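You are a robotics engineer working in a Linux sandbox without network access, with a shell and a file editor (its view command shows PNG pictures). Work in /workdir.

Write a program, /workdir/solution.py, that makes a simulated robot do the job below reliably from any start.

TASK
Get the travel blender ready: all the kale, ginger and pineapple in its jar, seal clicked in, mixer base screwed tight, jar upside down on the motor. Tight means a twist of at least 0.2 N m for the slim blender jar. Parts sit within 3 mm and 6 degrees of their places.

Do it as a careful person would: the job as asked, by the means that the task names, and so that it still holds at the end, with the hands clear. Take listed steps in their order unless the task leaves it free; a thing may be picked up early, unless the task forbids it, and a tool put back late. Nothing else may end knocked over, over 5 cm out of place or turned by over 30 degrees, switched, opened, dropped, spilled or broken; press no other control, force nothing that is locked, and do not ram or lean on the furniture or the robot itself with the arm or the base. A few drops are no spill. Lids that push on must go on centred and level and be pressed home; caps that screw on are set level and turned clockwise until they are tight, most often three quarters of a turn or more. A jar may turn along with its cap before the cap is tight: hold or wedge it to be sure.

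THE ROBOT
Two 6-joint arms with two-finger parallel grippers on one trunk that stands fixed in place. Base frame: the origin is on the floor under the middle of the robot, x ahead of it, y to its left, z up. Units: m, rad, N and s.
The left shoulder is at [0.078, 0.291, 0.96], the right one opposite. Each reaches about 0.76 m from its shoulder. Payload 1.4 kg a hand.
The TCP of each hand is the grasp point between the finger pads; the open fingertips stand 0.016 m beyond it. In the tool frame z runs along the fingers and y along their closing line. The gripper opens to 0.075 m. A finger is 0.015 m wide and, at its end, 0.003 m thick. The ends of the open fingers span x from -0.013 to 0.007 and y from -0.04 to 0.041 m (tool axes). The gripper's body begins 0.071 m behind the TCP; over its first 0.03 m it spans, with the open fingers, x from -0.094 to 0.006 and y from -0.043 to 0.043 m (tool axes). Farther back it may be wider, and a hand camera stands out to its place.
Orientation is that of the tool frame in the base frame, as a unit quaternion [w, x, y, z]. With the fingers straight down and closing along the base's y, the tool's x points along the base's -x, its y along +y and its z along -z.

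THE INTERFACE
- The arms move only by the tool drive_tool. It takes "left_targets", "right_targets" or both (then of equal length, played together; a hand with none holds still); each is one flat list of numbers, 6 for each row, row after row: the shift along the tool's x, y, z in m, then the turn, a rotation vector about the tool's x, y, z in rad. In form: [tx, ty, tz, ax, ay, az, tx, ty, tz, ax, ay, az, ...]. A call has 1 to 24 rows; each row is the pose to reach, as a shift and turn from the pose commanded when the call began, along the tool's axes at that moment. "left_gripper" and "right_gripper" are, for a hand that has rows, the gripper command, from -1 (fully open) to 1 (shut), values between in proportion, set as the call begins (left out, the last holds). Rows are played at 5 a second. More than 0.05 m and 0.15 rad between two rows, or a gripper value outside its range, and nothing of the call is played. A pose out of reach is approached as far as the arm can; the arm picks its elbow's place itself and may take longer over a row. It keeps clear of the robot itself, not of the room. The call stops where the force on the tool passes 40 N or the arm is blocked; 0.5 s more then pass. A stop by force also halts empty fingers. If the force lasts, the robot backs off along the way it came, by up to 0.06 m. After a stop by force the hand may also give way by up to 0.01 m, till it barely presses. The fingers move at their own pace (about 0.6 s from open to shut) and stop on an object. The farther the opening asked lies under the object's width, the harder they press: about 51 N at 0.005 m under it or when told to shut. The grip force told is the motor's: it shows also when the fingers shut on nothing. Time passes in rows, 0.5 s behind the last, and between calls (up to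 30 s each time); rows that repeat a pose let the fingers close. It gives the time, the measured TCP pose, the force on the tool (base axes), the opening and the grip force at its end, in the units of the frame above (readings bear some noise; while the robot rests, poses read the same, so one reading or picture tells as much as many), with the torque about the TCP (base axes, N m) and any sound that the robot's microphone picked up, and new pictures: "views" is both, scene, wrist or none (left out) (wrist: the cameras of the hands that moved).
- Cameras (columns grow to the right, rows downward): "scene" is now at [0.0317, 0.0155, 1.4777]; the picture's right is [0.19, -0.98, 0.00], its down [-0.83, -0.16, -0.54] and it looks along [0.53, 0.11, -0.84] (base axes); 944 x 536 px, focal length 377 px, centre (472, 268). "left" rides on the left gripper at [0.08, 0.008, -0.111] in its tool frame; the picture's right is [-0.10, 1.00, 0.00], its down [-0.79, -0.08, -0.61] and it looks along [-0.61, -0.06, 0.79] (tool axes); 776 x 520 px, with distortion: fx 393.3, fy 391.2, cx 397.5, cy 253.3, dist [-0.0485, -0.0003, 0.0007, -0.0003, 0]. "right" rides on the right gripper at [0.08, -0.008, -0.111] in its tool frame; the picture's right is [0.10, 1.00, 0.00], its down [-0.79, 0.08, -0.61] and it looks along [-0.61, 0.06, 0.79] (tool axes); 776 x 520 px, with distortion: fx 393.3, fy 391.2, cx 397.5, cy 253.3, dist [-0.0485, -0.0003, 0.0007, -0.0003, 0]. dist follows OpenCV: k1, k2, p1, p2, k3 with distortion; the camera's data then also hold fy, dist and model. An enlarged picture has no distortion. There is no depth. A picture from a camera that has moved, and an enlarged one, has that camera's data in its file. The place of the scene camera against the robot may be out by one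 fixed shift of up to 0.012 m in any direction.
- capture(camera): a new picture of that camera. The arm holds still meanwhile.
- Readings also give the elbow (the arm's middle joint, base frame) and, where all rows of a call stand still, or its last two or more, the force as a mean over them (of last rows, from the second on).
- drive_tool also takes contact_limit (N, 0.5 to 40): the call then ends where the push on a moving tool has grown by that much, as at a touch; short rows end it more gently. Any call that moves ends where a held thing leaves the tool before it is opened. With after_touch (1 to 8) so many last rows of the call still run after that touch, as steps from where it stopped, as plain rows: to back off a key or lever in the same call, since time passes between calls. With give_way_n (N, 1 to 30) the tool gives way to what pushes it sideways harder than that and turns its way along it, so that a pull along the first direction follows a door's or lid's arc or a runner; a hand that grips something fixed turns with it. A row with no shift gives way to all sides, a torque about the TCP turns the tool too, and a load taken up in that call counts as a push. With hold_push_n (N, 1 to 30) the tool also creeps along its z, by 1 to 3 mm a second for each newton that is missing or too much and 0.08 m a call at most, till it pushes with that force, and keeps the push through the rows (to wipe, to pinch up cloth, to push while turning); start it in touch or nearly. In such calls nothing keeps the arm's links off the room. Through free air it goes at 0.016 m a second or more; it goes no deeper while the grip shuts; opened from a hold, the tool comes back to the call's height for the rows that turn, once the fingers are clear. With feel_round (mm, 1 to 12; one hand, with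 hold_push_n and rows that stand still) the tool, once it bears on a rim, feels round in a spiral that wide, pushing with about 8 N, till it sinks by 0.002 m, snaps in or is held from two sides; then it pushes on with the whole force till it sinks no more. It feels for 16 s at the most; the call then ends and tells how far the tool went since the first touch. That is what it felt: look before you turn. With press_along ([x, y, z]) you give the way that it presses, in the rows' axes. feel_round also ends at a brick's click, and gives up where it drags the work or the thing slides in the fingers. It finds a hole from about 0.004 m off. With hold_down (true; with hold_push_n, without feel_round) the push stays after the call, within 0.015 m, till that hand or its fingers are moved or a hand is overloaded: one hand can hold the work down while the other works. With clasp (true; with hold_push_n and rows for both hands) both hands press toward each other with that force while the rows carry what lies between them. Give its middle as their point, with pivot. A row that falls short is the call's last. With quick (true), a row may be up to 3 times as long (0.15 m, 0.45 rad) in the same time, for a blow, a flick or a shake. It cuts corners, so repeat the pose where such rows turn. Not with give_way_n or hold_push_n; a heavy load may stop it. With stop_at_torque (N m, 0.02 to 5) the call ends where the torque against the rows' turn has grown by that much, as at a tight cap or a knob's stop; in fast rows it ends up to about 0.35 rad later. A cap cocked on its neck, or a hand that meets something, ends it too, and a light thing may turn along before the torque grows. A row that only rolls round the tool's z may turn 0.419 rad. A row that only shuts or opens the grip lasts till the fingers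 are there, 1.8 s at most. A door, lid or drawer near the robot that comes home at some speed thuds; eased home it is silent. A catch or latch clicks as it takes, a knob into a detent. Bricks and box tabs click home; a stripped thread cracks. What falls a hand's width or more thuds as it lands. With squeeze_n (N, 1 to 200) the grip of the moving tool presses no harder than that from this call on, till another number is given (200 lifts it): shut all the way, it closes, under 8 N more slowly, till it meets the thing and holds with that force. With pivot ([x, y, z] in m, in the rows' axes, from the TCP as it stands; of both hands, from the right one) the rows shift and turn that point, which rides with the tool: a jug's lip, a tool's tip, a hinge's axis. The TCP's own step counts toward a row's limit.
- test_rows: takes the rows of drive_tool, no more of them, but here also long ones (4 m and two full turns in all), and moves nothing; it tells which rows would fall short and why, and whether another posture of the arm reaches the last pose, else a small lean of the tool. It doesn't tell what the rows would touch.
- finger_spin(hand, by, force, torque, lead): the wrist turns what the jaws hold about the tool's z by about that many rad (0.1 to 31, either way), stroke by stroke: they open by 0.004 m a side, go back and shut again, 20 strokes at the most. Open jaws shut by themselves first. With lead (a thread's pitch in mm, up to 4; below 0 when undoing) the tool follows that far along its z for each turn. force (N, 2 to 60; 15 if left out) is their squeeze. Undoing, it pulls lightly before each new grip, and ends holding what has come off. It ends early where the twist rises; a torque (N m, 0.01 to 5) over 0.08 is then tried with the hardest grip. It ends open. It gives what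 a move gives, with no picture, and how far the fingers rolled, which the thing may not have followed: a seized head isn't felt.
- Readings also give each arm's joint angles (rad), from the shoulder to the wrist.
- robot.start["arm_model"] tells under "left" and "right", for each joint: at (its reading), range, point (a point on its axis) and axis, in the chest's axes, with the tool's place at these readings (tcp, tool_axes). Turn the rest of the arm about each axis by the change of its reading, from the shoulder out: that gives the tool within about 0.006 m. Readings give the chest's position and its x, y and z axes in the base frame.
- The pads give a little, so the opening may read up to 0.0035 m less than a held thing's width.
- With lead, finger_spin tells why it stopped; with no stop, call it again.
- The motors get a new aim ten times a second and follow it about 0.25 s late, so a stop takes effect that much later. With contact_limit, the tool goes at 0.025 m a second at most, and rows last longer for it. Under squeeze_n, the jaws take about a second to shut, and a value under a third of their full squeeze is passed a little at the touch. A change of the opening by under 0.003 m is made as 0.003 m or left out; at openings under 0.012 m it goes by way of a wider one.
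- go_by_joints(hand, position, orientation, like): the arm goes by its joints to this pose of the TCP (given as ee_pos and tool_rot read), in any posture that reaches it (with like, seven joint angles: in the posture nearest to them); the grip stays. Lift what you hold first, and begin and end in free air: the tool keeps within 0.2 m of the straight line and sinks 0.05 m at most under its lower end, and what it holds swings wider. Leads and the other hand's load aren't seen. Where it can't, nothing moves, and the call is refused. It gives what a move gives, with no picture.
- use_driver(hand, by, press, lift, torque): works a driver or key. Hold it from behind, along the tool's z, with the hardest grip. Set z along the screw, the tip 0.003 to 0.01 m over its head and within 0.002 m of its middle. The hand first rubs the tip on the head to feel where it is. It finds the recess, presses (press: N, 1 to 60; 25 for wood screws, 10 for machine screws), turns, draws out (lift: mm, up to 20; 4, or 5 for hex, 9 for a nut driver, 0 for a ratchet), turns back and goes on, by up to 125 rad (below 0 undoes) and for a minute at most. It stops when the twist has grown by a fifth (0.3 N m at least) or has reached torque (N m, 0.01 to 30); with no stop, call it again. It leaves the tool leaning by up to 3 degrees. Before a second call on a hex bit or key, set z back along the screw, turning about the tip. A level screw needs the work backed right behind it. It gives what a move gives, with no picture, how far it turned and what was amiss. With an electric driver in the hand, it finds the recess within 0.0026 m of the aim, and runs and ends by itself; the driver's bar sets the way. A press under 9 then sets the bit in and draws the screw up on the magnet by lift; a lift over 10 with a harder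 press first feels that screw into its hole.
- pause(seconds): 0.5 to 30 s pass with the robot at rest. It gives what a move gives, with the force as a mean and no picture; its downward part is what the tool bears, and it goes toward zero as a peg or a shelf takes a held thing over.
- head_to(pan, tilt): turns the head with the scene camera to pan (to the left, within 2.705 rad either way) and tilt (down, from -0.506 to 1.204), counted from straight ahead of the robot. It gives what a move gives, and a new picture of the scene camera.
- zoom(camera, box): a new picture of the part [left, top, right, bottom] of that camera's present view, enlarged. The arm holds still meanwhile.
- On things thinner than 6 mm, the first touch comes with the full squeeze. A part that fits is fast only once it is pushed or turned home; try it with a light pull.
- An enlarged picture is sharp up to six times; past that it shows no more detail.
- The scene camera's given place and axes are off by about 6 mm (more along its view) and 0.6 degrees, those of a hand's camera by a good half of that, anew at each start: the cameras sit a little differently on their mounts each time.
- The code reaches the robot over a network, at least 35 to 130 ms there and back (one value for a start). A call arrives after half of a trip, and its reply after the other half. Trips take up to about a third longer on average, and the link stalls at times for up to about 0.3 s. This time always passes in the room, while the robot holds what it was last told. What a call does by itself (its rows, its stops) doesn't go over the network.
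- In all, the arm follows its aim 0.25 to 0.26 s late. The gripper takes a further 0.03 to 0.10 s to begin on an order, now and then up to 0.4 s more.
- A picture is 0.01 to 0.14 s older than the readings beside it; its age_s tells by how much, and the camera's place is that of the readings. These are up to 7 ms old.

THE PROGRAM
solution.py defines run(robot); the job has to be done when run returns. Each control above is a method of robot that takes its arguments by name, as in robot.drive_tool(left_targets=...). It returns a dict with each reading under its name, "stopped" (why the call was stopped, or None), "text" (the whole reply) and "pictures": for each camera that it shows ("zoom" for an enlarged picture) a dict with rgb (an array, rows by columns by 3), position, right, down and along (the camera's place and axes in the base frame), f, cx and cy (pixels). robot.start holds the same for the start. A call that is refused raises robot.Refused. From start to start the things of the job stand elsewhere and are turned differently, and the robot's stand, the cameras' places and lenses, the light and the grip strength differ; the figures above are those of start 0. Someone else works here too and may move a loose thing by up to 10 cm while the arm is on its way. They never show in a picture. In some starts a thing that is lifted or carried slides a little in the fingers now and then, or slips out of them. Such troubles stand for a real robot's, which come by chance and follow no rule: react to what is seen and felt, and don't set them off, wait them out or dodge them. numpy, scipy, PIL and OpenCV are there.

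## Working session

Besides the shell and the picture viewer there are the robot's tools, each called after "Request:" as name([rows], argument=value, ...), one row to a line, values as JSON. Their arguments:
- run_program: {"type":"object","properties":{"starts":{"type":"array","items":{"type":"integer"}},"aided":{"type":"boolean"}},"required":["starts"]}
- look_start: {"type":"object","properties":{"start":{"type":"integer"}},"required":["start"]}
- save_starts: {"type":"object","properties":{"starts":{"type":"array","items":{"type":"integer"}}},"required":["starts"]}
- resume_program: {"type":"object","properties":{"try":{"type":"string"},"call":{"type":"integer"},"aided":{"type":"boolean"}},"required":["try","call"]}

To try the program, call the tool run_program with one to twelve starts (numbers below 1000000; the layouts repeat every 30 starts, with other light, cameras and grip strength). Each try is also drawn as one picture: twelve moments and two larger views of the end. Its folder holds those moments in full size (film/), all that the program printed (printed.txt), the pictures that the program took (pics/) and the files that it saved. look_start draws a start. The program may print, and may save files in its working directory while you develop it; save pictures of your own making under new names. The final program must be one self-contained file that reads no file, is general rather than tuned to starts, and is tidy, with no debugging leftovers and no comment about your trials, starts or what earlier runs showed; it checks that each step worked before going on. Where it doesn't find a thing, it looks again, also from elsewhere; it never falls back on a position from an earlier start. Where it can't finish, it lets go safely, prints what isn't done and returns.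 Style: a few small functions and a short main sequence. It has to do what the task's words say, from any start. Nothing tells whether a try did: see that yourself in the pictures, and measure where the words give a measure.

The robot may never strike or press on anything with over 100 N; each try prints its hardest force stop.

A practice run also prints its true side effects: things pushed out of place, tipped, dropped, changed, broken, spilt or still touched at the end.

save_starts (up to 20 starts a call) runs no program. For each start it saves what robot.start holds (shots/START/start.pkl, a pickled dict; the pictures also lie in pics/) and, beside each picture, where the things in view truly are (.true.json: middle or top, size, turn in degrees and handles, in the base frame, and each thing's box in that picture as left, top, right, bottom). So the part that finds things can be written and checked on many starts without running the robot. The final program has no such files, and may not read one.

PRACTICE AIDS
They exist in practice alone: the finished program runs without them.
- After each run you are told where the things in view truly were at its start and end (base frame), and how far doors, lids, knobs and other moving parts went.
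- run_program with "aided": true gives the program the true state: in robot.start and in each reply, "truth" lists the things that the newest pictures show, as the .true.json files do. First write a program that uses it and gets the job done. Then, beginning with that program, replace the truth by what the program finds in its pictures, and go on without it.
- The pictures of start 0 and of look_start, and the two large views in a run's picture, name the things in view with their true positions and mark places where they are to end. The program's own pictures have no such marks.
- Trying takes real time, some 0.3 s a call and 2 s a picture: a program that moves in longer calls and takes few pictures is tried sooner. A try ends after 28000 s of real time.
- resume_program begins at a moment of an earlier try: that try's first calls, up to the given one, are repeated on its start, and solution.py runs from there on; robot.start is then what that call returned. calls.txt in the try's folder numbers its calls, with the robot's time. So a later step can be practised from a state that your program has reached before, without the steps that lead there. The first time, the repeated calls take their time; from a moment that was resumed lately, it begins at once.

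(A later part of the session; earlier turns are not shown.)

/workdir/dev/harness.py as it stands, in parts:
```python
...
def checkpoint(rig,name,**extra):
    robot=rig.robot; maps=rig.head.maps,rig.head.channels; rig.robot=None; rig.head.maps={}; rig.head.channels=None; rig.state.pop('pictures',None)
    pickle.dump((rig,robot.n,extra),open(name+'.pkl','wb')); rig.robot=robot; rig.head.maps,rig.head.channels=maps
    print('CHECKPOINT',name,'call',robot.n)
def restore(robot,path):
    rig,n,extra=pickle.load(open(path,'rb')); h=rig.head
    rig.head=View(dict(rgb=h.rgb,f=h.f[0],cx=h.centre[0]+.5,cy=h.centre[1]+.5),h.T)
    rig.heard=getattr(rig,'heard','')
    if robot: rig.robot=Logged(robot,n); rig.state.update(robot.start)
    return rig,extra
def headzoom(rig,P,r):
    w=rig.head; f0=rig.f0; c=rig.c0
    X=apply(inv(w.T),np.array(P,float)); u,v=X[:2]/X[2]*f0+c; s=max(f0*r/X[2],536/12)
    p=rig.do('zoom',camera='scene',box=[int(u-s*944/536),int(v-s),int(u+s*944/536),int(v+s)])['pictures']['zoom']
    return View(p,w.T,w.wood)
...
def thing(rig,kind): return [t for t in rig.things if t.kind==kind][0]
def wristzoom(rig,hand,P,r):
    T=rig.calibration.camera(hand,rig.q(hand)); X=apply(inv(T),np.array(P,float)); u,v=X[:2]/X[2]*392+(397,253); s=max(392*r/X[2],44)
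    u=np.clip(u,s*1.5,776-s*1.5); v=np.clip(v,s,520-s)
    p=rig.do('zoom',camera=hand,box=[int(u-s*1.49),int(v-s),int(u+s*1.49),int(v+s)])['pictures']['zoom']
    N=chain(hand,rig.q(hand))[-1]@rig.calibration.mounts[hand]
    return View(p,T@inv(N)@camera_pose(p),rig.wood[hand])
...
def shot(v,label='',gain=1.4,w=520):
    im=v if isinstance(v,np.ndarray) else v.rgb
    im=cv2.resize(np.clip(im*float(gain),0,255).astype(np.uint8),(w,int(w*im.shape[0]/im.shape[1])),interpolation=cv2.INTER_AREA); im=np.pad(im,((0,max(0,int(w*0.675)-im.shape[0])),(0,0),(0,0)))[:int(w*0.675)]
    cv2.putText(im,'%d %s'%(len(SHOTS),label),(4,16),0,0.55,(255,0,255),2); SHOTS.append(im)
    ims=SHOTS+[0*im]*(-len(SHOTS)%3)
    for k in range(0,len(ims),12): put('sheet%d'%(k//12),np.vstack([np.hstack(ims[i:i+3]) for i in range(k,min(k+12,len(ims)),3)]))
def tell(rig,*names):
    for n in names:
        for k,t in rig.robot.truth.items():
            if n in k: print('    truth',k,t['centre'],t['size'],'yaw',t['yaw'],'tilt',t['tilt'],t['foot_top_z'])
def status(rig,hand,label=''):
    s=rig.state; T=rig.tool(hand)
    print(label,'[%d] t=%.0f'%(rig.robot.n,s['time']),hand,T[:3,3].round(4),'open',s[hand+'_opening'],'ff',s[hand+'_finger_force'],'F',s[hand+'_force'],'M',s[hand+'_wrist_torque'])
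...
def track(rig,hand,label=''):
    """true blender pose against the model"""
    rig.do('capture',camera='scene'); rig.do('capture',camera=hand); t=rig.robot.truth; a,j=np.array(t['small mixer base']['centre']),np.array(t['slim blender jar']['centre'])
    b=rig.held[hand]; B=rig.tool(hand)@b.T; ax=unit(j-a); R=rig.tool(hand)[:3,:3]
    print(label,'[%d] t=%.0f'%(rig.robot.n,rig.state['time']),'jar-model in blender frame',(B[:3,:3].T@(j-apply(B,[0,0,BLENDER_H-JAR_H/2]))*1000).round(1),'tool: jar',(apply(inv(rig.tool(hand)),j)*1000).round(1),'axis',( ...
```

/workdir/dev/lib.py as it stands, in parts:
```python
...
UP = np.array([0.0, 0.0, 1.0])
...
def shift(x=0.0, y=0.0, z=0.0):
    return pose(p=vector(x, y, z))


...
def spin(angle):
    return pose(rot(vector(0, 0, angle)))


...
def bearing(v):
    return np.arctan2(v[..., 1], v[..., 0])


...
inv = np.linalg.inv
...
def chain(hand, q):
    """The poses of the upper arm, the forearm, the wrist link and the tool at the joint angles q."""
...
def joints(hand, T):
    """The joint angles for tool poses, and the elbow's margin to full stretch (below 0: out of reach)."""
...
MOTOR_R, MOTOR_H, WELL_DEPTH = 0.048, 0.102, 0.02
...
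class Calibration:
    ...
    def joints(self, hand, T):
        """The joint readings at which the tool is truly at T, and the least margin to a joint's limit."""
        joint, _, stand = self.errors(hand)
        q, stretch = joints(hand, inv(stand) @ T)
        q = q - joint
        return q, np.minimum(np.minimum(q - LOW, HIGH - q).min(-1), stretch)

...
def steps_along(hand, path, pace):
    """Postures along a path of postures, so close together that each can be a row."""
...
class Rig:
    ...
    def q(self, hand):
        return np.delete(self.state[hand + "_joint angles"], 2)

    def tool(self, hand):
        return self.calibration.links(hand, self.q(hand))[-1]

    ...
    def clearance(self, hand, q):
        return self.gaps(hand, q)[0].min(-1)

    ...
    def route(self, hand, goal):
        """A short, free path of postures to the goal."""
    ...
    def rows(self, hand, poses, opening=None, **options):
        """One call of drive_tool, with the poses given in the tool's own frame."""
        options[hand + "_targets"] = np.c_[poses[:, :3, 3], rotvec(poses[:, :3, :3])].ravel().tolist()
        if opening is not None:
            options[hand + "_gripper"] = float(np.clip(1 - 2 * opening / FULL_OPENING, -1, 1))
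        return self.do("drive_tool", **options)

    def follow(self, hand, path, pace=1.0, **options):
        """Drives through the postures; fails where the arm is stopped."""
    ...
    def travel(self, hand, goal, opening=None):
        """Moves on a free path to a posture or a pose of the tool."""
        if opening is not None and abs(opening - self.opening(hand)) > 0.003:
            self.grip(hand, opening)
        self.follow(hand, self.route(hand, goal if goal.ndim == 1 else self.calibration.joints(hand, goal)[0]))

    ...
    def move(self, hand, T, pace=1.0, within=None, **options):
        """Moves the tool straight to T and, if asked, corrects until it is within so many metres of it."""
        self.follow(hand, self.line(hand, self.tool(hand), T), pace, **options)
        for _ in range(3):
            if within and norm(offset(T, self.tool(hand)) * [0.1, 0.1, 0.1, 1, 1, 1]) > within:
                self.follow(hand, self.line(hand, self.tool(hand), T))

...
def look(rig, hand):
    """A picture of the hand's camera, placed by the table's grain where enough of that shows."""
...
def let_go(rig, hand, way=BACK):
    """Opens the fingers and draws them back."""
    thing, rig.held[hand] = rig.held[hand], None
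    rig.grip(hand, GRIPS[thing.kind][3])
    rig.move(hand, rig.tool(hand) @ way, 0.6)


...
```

Request:
resume_program(try="027_start62", call=195, aided=true)

```text
start 62: the program ran to its end; ended at 345 s after 43 calls; force stops 0; side effects: tb jar is still touched; picture: runs/029_start62/film.png
truly, at the start (base frame, m): small mixer base middle [0.399, 0.115, 0.758], turned 58.0 degrees; pineapple cube middle [0.462, 0.303, 0.752], turned -144.0 degrees; pineapple cube middle [0.395, -0.006, 0.752], turned 71.0 degrees; pineapple cube middle [0.634, 0.114, 0.752], turned 177.0 degrees; ginger nub middle [0.555, -0.002, 0.751], turned 91.0 degrees; kale wad middle [0.264, 0.431, 0.752], turned -174.0 degrees; kale wad middle [0.272, 0.086, 0.752], turned 51.0 degrees; kale wad middle [0.376, 0.338, 0.752], turned -30.0 degrees; seal ring middle [0.532, -0.086, 0.757], turned -38.0 degrees; slim blender jar middle [0.597, 0.055, 0.817], turned 122.0 degrees; small chopping board middle [0.304, 0.255, 0.746], turned -45.0 degrees; travel blender motor middle [0.513, 0.173, 0.791], turned -45.0 degrees; drying rest middle [0.532, -0.086, 0.747], turned -38.0 degrees
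truly, at the end (base frame, m): small mixer base middle [0.513, 0.175, 0.896], turned -66.0 degrees; pineapple cube middle [0.462, 0.303, 0.752], turned -144.0 degrees; pineapple cube middle [0.395, -0.006, 0.752], turned 71.0 degrees; pineapple cube middle [0.634, 0.114, 0.752], turned 177.0 degrees; ginger nub middle [0.555, -0.002, 0.751], turned 91.0 degrees; kale wad middle [0.264, 0.431, 0.752], turned -174.0 degrees; kale wad middle [0.272, 0.086, 0.752], turned 51.0 degrees; kale wad middle [0.376, 0.338, 0.752], turned -30.0 degrees; seal ring middle [0.513, 0.175, 0.898], turned -139.0 degrees; slim blender jar middle [0.512, 0.175, 0.978], turned -28.0 degrees; travel blender motor middle [0.513, 0.173, 0.791], turned -45.0 degrees; leaflet middle [0.706, 0.366, 0.873], turned -31.0 degrees; small chopping board middle [0.304, 0.255, 0.746], turned -45.0 degrees; drying rest middle [0.533, -0.086, 0.747], turned -38.0 degrees
truly, parts that move: green mailer right back ear turns from 90 (shut) to 0 (open) degrees: 0 at the start, 0 to 0 on the way, 0 at the end; green mailer right lid wing turns from 90 (shut) to 0 (open) degrees: 0 at the start, 0 to 0 on the way, 0 at the end
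0.996 -0.009  0.085] down [ 1.   -0.    0.08] open 0.0586 33.4
lifted [202] t=311 jar-model in blender frame [ 9.8  4.4 -5. ] tool: jar [29.9 -3.2 15.2] axis [ 0.996 -0.04   0.081] model [ 0.996 -0.009  0.085] down [1.   0.01 0.09] open 0.0586 34.0
1.0 [ 0.4743 -0.227  -0.8506]
hand over 1.0 [[ 0.7203 -0.529  -0.4487]
 [ 0.4098  0.0983  0.8661]] [[-0.2098  0.408  -0.8886]
 [ 0.4391  0.0141  0.8323]] [0.4676 0.9725 1.1206 1.0542 1.1301 1.6834] (array([ 0.3151,  0.321 ,  2.6593, -0.9653,  1.2954,  1.418 ]), np.float64(0.39473686154276955))
offered [207] t=324 jar-model in blender frame [-0.4 -4.1 -9. ] tool: jar [27.   4.9  4.3] axis [ 0.998 -0.011  0.069] model [ 0.996 -0.009  0.085] down [-0.45  0.06  0.89] open 0.0586 34.1
both H [214] t=330 jar-model in blender frame [-0.7 -4.  -8.5] tool: jar [27.4  4.7  4.1] axis [ 0.998 -0.002  0.058] model [ 0.996 -0.009  0.085] down [-0.45  0.05  0.89] open 0.0586 33.5
both S [216] t=330 jar-model in blender frame [-2.4 -4.  -9.4] tool: jar [31.5 -3.2 61. ] axis [-0.529 -0.027 -0.848] model [-0.523  0.001 -0.852] down [0.   0.9  0.45] open 0.0582 40.3
taken [220] t=332 jar-model in blender frame [-1.7 -4.9 -9.2] tool: jar [30.6 -2.7 61.3] axis [-0.517 -0.011 -0.856] model [-0.523  0.001 -0.852] down [0.01 0.89 0.46] open 0.0582 39.9
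parked [223] t=338 jar-model in blender frame [-1.7 -4.9 -9.2] tool: jar [30.6 -2.7 61.3] axis [-0.514 -0.022 -0.857] model [-0.523  0.001 -0.852] down [0.01 0.89 0.46] open 0.0582 40.1
15
way [226] t=339 jar-model in blender frame [-2.7 -2.8 -9.4] tool: jar [32.6 -3.2 60.2] axis [-0.52  -0.015 -0.854] model [-0.523  0.001 -0.852] down [0.17 0.85 0.51] open 0.0582 40.1
0.039991486176921394
way [229] t=340 jar-model in blender frame [-0.3 -3.8 -7. ] tool: jar [30.1 -1.1 59.1] axis [-0.516 -0.016 -0.856] model [-0.523  0.001 -0.852] down [0.42 0.69 0.59] open 0.0582 40.1
0.024336840868948894
way [232] t=342 jar-model in blender frame [ 1.9 -2.4 -5.2] tool: jar [29.8  1.4 57.1] axis [-0.516 -0.015 -0.857] model [-0.523  0.001 -0.852] down [0.57 0.46 0.68] open 0.0582 39.9
0.045056971447880484
way [235] t=343 jar-model in blender frame [ 2.6 -2.3 -4.2] tool: jar [29.1  2.1 56.3] axis [-0.519 -0.02  -0.855] model [-0.523  0.001 -0.852] down [0.61 0.2  0.77] open 0.0582 40.3
0.04368752495419384
way [238] t=345 jar-model in blender frame [ 3.5 -1.2 -4.6] tool: jar [30.2  3.2 56.2] axis [-0.521 -0.011 -0.853] model [-0.523  0.001 -0.852] down [0.53 0.01 0.85] open 0.0582 39.8
0.0409543554518606
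```

```bash
cd /workdir; cat > solution.py <<'E'
import sys; sys.path.insert(0,'/workdir/dev')
from harness import *
import lib
def press(rig,h,F,rows=8,**k): return rig.rows(h,np.tile(np.eye(4),(rows,1,1)),hold_push_n=F,press_along=(-rig.tool(h)[2,:3]).tolist(),**k)
def run(robot):
    rig,e=restore(robot,'/workdir/runs/028_start62/flipped.pkl'); G=e['G']
    H,S='right','left'; motor=thing(rig,'motor'); b=rig.held[S]; print(motor.at)
    goal=shift(*motor.at+(MOTOR_H-WELL_DEPTH)*UP)
    goal=shift(*goal[:3,3])@spin(bearing((G@b.T)[:3,0])); G=goal@inv(b.T); q0=rig.q(S)
    path=rig.route(S,rig.calibration.joints(S,shift(z=0.06)@G)[0]); print(q0,path)
    st=np.array(steps_along(S,[q0]+path,1)); print(rig.clearance(S,st)); print(chain(S,st)[-1][:,:3,3])
    track(rig,S,'start')
    for k in range(2):
        rig.follow(S,path,0.5+0.5*k); track(rig,S,'there')
        rig.follow(S,path[::-1][1:]+[q0],0.5+0.5*k); track(rig,S,'back')
    rig.follow(S,path); track(rig,S,'there')
    rig.move(S,shift(z=0.035)@G,0.5,0.001); track(rig,S,'above'); tell(rig,'mixer','jar','motor')
    P=motor.at+0.11*UP; shot(headzoom(rig,P,0.08)); shot(look(rig,S)); shot(wristzoom(rig,S,P,0.06)); checkpoint(rig,'above',G=G)
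    r=press(rig,S,5,16,views='wrist'); track(rig,S,'pressed'); status(rig,S); print(rig.tool(S)@b.T); shot(headzoom(rig,P,0.08))
    let_go(rig,S); shot(headzoom(rig,P,0.08)); tell(rig,'mixer','jar','motor')
E
```

```text
(no output)
```

Request:
resume_program(try="028_start62", call=211, aided=true)

```text
start 62: the program ran to its end; ended at 374 s after 35 calls; force stops 0; side effects: none; picture: runs/030_start62/film.png
truly, at the start (base frame, m): small mixer base middle [0.399, 0.115, 0.758], turned 58.0 degrees; pineapple cube middle [0.462, 0.303, 0.752], turned -144.0 degrees; pineapple cube middle [0.395, -0.006, 0.752], turned 71.0 degrees; pineapple cube middle [0.634, 0.114, 0.752], turned 177.0 degrees; ginger nub middle [0.555, -0.002, 0.751], turned 91.0 degrees; kale wad middle [0.264, 0.431, 0.752], turned -174.0 degrees; kale wad middle [0.272, 0.086, 0.752], turned 51.0 degrees; kale wad middle [0.376, 0.338, 0.752], turned -30.0 degrees; seal ring middle [0.532, -0.086, 0.757], turned -38.0 degrees; slim blender jar middle [0.597, 0.055, 0.817], turned 122.0 degrees; small chopping board middle [0.304, 0.255, 0.746], turned -45.0 degrees; travel blender motor middle [0.513, 0.173, 0.791], turned -45.0 degrees; drying rest middle [0.532, -0.086, 0.747], turned -38.0 degrees
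truly, at the end (base frame, m): small mixer base middle [0.513, 0.174, 0.84], turned -66.0 degrees; pineapple cube middle [0.462, 0.303, 0.752], turned -144.0 degrees; pineapple cube middle [0.395, -0.006, 0.752], turned 71.0 degrees; pineapple cube middle [0.634, 0.114, 0.752], turned 177.0 degrees; ginger nub middle [0.555, -0.002, 0.751], turned 91.0 degrees; kale wad middle [0.264, 0.431, 0.752], turned -174.0 degrees; kale wad middle [0.272, 0.086, 0.752], turned 51.0 degrees; kale wad middle [0.376, 0.338, 0.752], turned -30.0 degrees; seal ring middle [0.513, 0.174, 0.842], turned -139.0 degrees; slim blender jar middle [0.513, 0.174, 0.922], turned -28.0 degrees; travel blender motor middle [0.513, 0.173, 0.791], turned -45.0 degrees; small chopping board middle [0.304, 0.255, 0.746], turned -45.0 degrees; leaflet middle [0.706, 0.366, 0.873], turned -31.0 degrees; drying rest middle [0.533, -0.086, 0.747], turned -38.0 degrees
truly, parts that move: green mailer right back ear turns from 90 (shut) to 0 (open) degrees: 0 at the start, 0 to 0 on the way, 0 at the end; green mailer right lid wing turns from 90 (shut) to 0 (open) degrees: 0 at the start, 0 to 0 on the way, 0 at the end
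0019]
 [0.534  0.1218 1.0153]
 [0.5281 0.1372 1.0296]
 [0.5198 0.153  1.0447]
 [0.5157 0.1619 1.0467]
 [0.5115 0.1709 1.0492]]
start [213] t=337 jar-model in blender frame [-1.9 -3.7 -9.1] tool: jar [32.7 -2.5 60.1] axis [-0.53  -0.012 -0.848] model [-0.529  0.003 -0.849] down [0.01 0.88 0.47] open 0.0582 40.6
there [217] t=344 jar-model in blender frame [ 2.3 -2.2 -4.3] tool: jar [30.6  2.  55.7] axis [-0.526 -0.01  -0.85 ] model [-0.529  0.003 -0.849] down [ 0.53 -0.01  0.85] open 0.0582 41.1
back [221] t=351 jar-model in blender frame [ -3.   -2.3 -11. ] tool: jar [35.2 -3.2 60.7] axis [-0.525 -0.018 -0.851] model [-0.529  0.003 -0.849] down [0.01 0.89 0.46] open 0.0582 40.5
there [224] t=355 jar-model in blender frame [ 0.4 -2.6 -4.9] tool: jar [30.9  0.1 56.2] axis [-0.524 -0.016 -0.852] model [-0.529  0.003 -0.849] down [0.55 0.02 0.84] open 0.0582 40.1
back [227] t=358 jar-model in blender frame [ -1.1  -1.8 -10.4] tool: jar [34.8 -1.2 60.3] axis [-0.525 -0.015 -0.851] model [-0.529  0.003 -0.849] down [0.03 0.87 0.49] open 0.0582 40.9
there [230] t=362 jar-model in blender frame [-0.1 -2.5 -4.7] tool: jar [31.  -0.4 55.9] axis [-0.521 -0.015 -0.853] model [-0.529  0.003 -0.849] down [0.54 0.01 0.84] open 0.0582 40.3
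above [236] t=366 jar-model in blender frame [ 2.1 -2.  -5. ] tool: jar [31.2  1.9 56.2] axis [-0.526 -0.014 -0.851] model [-0.529  0.003 -0.849] down [ 0.53 -0.    0.85] open 0.0582 41.0
    truth small mixer base [0.511, 0.176, 0.869] [0.06, 0.06, 0.036] yaw -66.0 tilt 1 [0.85, 0.887]
    truth slim blender jar [0.51, 0.175, 0.951] [0.06, 0.06, 0.155] yaw -28.0 tilt 1 [0.872, 1.029]
    truth travel blender motor [0.513, 0.173, 0.791] [0.096, 0.096, 0.102] yaw -45.0 tilt 0 [0.74, 0.842]
CHECKPOINT above call 239
pressed [242] t=371 jar-model in blender frame [ 1.  -1.8 -4.3] tool: jar [31.2  0.8 55.3] axis [-0.529 -0.006 -0.849] model [-0.529  0.003 -0.849] down [0.54 0.   0.84] open 0.0582 40.6
 [242] t=371 left [0.5075 0.1748 0.9854] open 0.0582 ff 40.6 F [-1.5, -1.1, 3.5] M [0.01, 0.26, 0.0]
[[ 0.6348 -0.7726 -0.0083  0.5098]
 [ 0.7726  0.6348  0.0074  0.1737]
 [-0.0004 -0.0112  0.9999  0.8268]
 [ 0.      0.      0.      1.    ]]
    truth small mixer base [0.513, 0.174, 0.84] [0.06, 0.06, 0.036] yaw -66.0 tilt 0 [0.822, 0.858]
    truth slim blender jar [0.513, 0.174, 0.922] [0.06, 0.06, 0.155] yaw -28.0 tilt 0 [0.844, 0.999]
    truth travel blender motor [0.513, 0.173, 0.791] [0.096, 0.096, 0.102] yaw -45.0 tilt 0 [0.74, 0.842]
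```

View /workdir/runs/030_start62/sheet0.png

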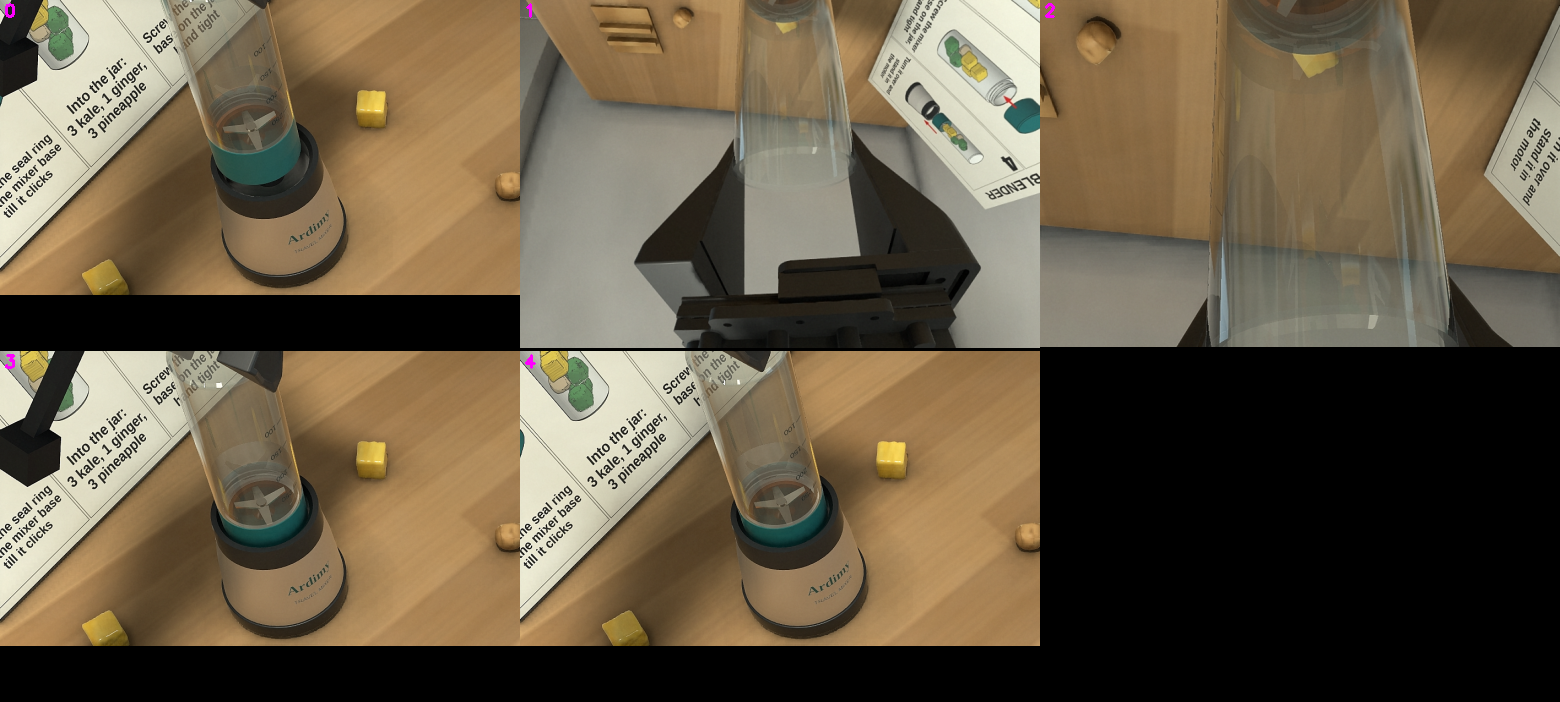

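```bash
cd /workdir; head -22 runs/030_start62/printed.txt; cat runs/028_start62/calls.txt | head -3; ls runs/028_start62 runs/030_start62
```

```text
[0.5072 0.175  0.74  ]
[ 0.328  0.319  2.667 -0.956  1.328  1.408] [array([ 0.363 ,  0.3382,  1.8841, -0.0994,  1.4041,  0.8365]), array([ 0.27  ,  0.4185,  1.1516,  0.9188,  1.4507, -0.0196]), array([ 0.2659,  0.4302,  1.0875,  1.0322,  1.4884, -0.1769])]
[0.0324 0.0275 0.0296 0.0399 0.0583 0.0579 0.0612 0.0688 0.0512 0.0277 0.0198 0.0341 0.0366 0.04  ]
[[0.4408 0.0839 0.8804]
 [0.468  0.0752 0.894 ]
 [0.4917 0.068  0.9124]
 [0.5111 0.0625 0.935 ]
 [0.526  0.059  0.9611]
 [0.5326 0.0691 0.969 ]
 [0.5368 0.0806 0.9786]
 [0.5384 0.0933 0.9896]
 [0.5375 0.1071 1.0019]
 [0.534  0.1218 1.0153]
 [0.5281 0.1372 1.0296]
 [0.5198 0.153  1.0447]
 [0.5157 0.1619 1.0467]
 [0.5115 0.1709 1.0492]]
start [213] t=337 jar-model in blender frame [-1.9 -3.7 -9.1] tool: jar [32.7 -2.5 60.1] axis [-0.53  -0.012 -0.848] model [-0.529  0.003 -0.849] down [0.01 0.88 0.47] open 0.0582 40.6
there [217] t=344 jar-model in blender frame [ 2.3 -2.2 -4.3] tool: jar [30.6  2.  55.7] axis [-0.526 -0.01  -0.85 ] model [-0.529  0.003 -0.849] down [ 0.53 -0.01  0.85] open 0.0582 41.1
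back [221] t=351 jar-model in blender frame [ -3.   -2.3 -11. ] tool: jar [35.2 -3.2 60.7] axis [-0.525 -0.018 -0.851] model [-0.529  0.003 -0.849] down [0.01 0.89 0.46] open 0.0582 40.5
there [224] t=355 jar-model in blender frame [ 0.4 -2.6 -4.9] tool: jar [30.9  0.1 56.2] axis [-0.524 -0.016 -0.852] model [-0.529  0.003 -0.849] down [0.55 0.02 0.84] open 0.0582 40.1
back [227] t=358 jar-model in blender frame [ -1.1  -1.8 -10.4] tool: jar [34.8 -1.2 60.3] axis [-0.525 -0.015 -0.851] model [-0.529  0.003 -0.849] down [0.03 0.87 0.49] open 0.0582 40.9
1 3.9 s drive_tool
2 8.0 s drive_tool
3 9.4 s head_to
runs/028_start62:
calls.txt
film
film.png
flipped.pkl
pics
printed.txt
sheet0.png
solution.py

runs/030_start62:
above.pkl
calls.txt
film
film.png
pics
printed.txt
sheet0.png
solution.py
```

```bash
cd /workdir; cp runs/028_start62/solution.py solution.py; python3 - <<'E'
s=open('solution.py').read()
s=s.replace("    rig.travel(S,shift(z=0.06)@G); rig.move","""    path=rig.route(S,rig.calibration.joints(S,shift(z=0.06)@G)[0]); st=np.array(steps_along(S,[rig.q(S)]+path,1)); print(rig.q(S),path); print(np.c_[st,rig.clearance(S,st),(chain(S,st)[-1]@b.T)[:,:3,3]])
    try: rig.follow(S,path)
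    except Failed: print(rig.q(S),rig.state['text']); return
    rig.move""")
open('solution.py','w').write(s)
E
```

```text
(no output)
```

Request:
resume_program(try="027_start62", call=195, aided=true)

```text
start 62: the program ran to its end; ended at 350 s after 27 calls; force stops 0; side effects: none; picture: runs/031_start62/film.png
truly, at the start (base frame, m): small mixer base middle [0.399, 0.115, 0.758], turned 58.0 degrees; pineapple cube middle [0.462, 0.303, 0.752], turned -144.0 degrees; pineapple cube middle [0.395, -0.006, 0.752], turned 71.0 degrees; pineapple cube middle [0.634, 0.114, 0.752], turned 177.0 degrees; ginger nub middle [0.555, -0.002, 0.751], turned 91.0 degrees; kale wad middle [0.264, 0.431, 0.752], turned -174.0 degrees; kale wad middle [0.272, 0.086, 0.752], turned 51.0 degrees; kale wad middle [0.376, 0.338, 0.752], turned -30.0 degrees; seal ring middle [0.532, -0.086, 0.757], turned -38.0 degrees; slim blender jar middle [0.597, 0.055, 0.817], turned 122.0 degrees; small chopping board middle [0.304, 0.255, 0.746], turned -45.0 degrees; travel blender motor middle [0.513, 0.173, 0.791], turned -45.0 degrees; drying rest middle [0.532, -0.086, 0.747], turned -38.0 degrees
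truly, at the end (base frame, m): small mixer base middle [0.512, 0.174, 0.84], turned -67.0 degrees; pineapple cube middle [0.462, 0.303, 0.752], turned -144.0 degrees; pineapple cube middle [0.395, -0.006, 0.752], turned 71.0 degrees; pineapple cube middle [0.634, 0.114, 0.752], turned 177.0 degrees; ginger nub middle [0.555, -0.002, 0.751], turned 91.0 degrees; kale wad middle [0.264, 0.431, 0.752], turned -174.0 degrees; kale wad middle [0.272, 0.086, 0.752], turned 51.0 degrees; kale wad middle [0.376, 0.338, 0.752], turned -30.0 degrees; seal ring middle [0.512, 0.174, 0.842], turned -140.0 degrees; slim blender jar middle [0.512, 0.174, 0.922], turned -29.0 degrees; travel blender motor middle [0.513, 0.173, 0.791], turned -45.0 degrees; leaflet middle [0.706, 0.366, 0.873], turned -31.0 degrees; small chopping board middle [0.304, 0.255, 0.746], turned -45.0 degrees; drying rest middle [0.533, -0.086, 0.747], turned -38.0 degrees
truly, parts that move: green mailer right back ear turns from 90 (shut) to 0 (open) degrees: 0 at the start, 0 to 0 on the way, 0 at the end; green mailer right lid wing turns from 90 (shut) to 0 (open) degrees: 0 at the start, 0 to 0 on the way, 0 at the end
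([0.3813, 0.3319, 1.5585, 0.4364, 1.4186, 0.452 ]), array([ 0.2614,  0.4338,  1.0809,  1.0372,  1.4812, -0.1778])]
[[ 0.3268  0.339   2.5267 -0.8056  1.3227  1.2938  0.0258  0.4836 -0.0472  0.8008]
 [ 0.3346  0.338   2.3884 -0.6281  1.3364  1.1735  0.0224  0.5003 -0.0482  0.7954]
 [ 0.3424  0.337   2.2501 -0.4507  1.3501  1.0533  0.0208  0.5139 -0.0465  0.795 ]
 [ 0.3501  0.336   2.1118 -0.2733  1.3638  0.933   0.018   0.5241 -0.0421  0.7993]
 [ 0.3579  0.335   1.9735 -0.0959  1.3775  0.8128  0.0213  0.5306 -0.0348  0.808 ]
 [ 0.3657  0.334   1.8352  0.0816  1.3912  0.6925  0.0346  0.5333 -0.0246  0.8209]
 [ 0.3735  0.3329  1.6968  0.259   1.4049  0.5723  0.0538  0.532  -0.0115  0.8373]
 [ 0.3813  0.3319  1.5585  0.4364  1.4186  0.452   0.0777  0.5269  0.0043  0.8567]
 [ 0.3573  0.3523  1.463   0.5566  1.4312  0.326   0.0601  0.5296  0.0368  0.8592]
 [ 0.3333  0.3727  1.3675  0.6767  1.4437  0.2001  0.0313  0.5301  0.0702  0.864 ]
 [ 0.3093  0.3931  1.272   0.7969  1.4562  0.0741  0.017   0.5286  0.1042  0.871 ]
 [ 0.2854  0.4134  1.1765  0.917   1.4687 -0.0519  0.0274  0.5251  0.1384  0.88  ]
 [ 0.2614  0.4338  1.0809  1.0372  1.4812 -0.1778  0.04    0.5199  0.1723  0.8907]]
above model foot [0.507  0.1754 0.8568] axis [ 0.0006 -0.0013  1.    ] base c [0.507  0.1754 0.8748] jar c [0.5071 0.1753 0.9563]
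    truth small mixer base [0.511, 0.178, 0.87] [0.06, 0.06, 0.036] yaw -66.0 tilt 1 [0.852, 0.889]
    truth slim blender jar [0.51, 0.177, 0.952] [0.06, 0.06, 0.155] yaw -29.0 tilt 1 [0.874, 1.03]
    truth travel blender motor [0.513, 0.173, 0.791] [0.096, 0.096, 0.102] yaw -45.0 tilt 0 [0.74, 0.842]
CHECKPOINT above call 217
pressed model foot [0.5093 0.1727 0.8262] axis [-0.0033  0.0097  0.9999] base c [0.5092 0.1728 0.8442] jar c [0.509  0.1736 0.9257]
    truth small mixer base [0.512, 0.174, 0.84] [0.06, 0.06, 0.036] yaw -67.0 tilt 0 [0.822, 0.858]
    truth slim blender jar [0.512, 0.174, 0.922] [0.06, 0.06, 0.155] yaw -29.0 tilt 0 [0.844, 1.0]
    truth travel blender motor [0.513, 0.173, 0.791] [0.096, 0.096, 0.102] yaw -45.0 tilt 0 [0.74, 0.842]
 [218] t=347 left [0.5082 0.175  0.9851] open 0.0582 ff 39.7 F [1.0, 0.9, 4.1] M [-0.03, 0.22, 0.0]
    truth small mixer base [0.512, 0.174, 0.84] [0.06, 0.06, 0.036] yaw -67.0 tilt 0 [0.822, 0.858]
    truth slim blender jar [0.512, 0.174, 0.922] [0.06, 0.06, 0.155] yaw -29.0 tilt 0 [0.844, 0.999]
    truth travel blender motor [0.513, 0.173, 0.791] [0.096, 0.096, 0.102] yaw -45.0 tilt 0 [0.74, 0.842]
```

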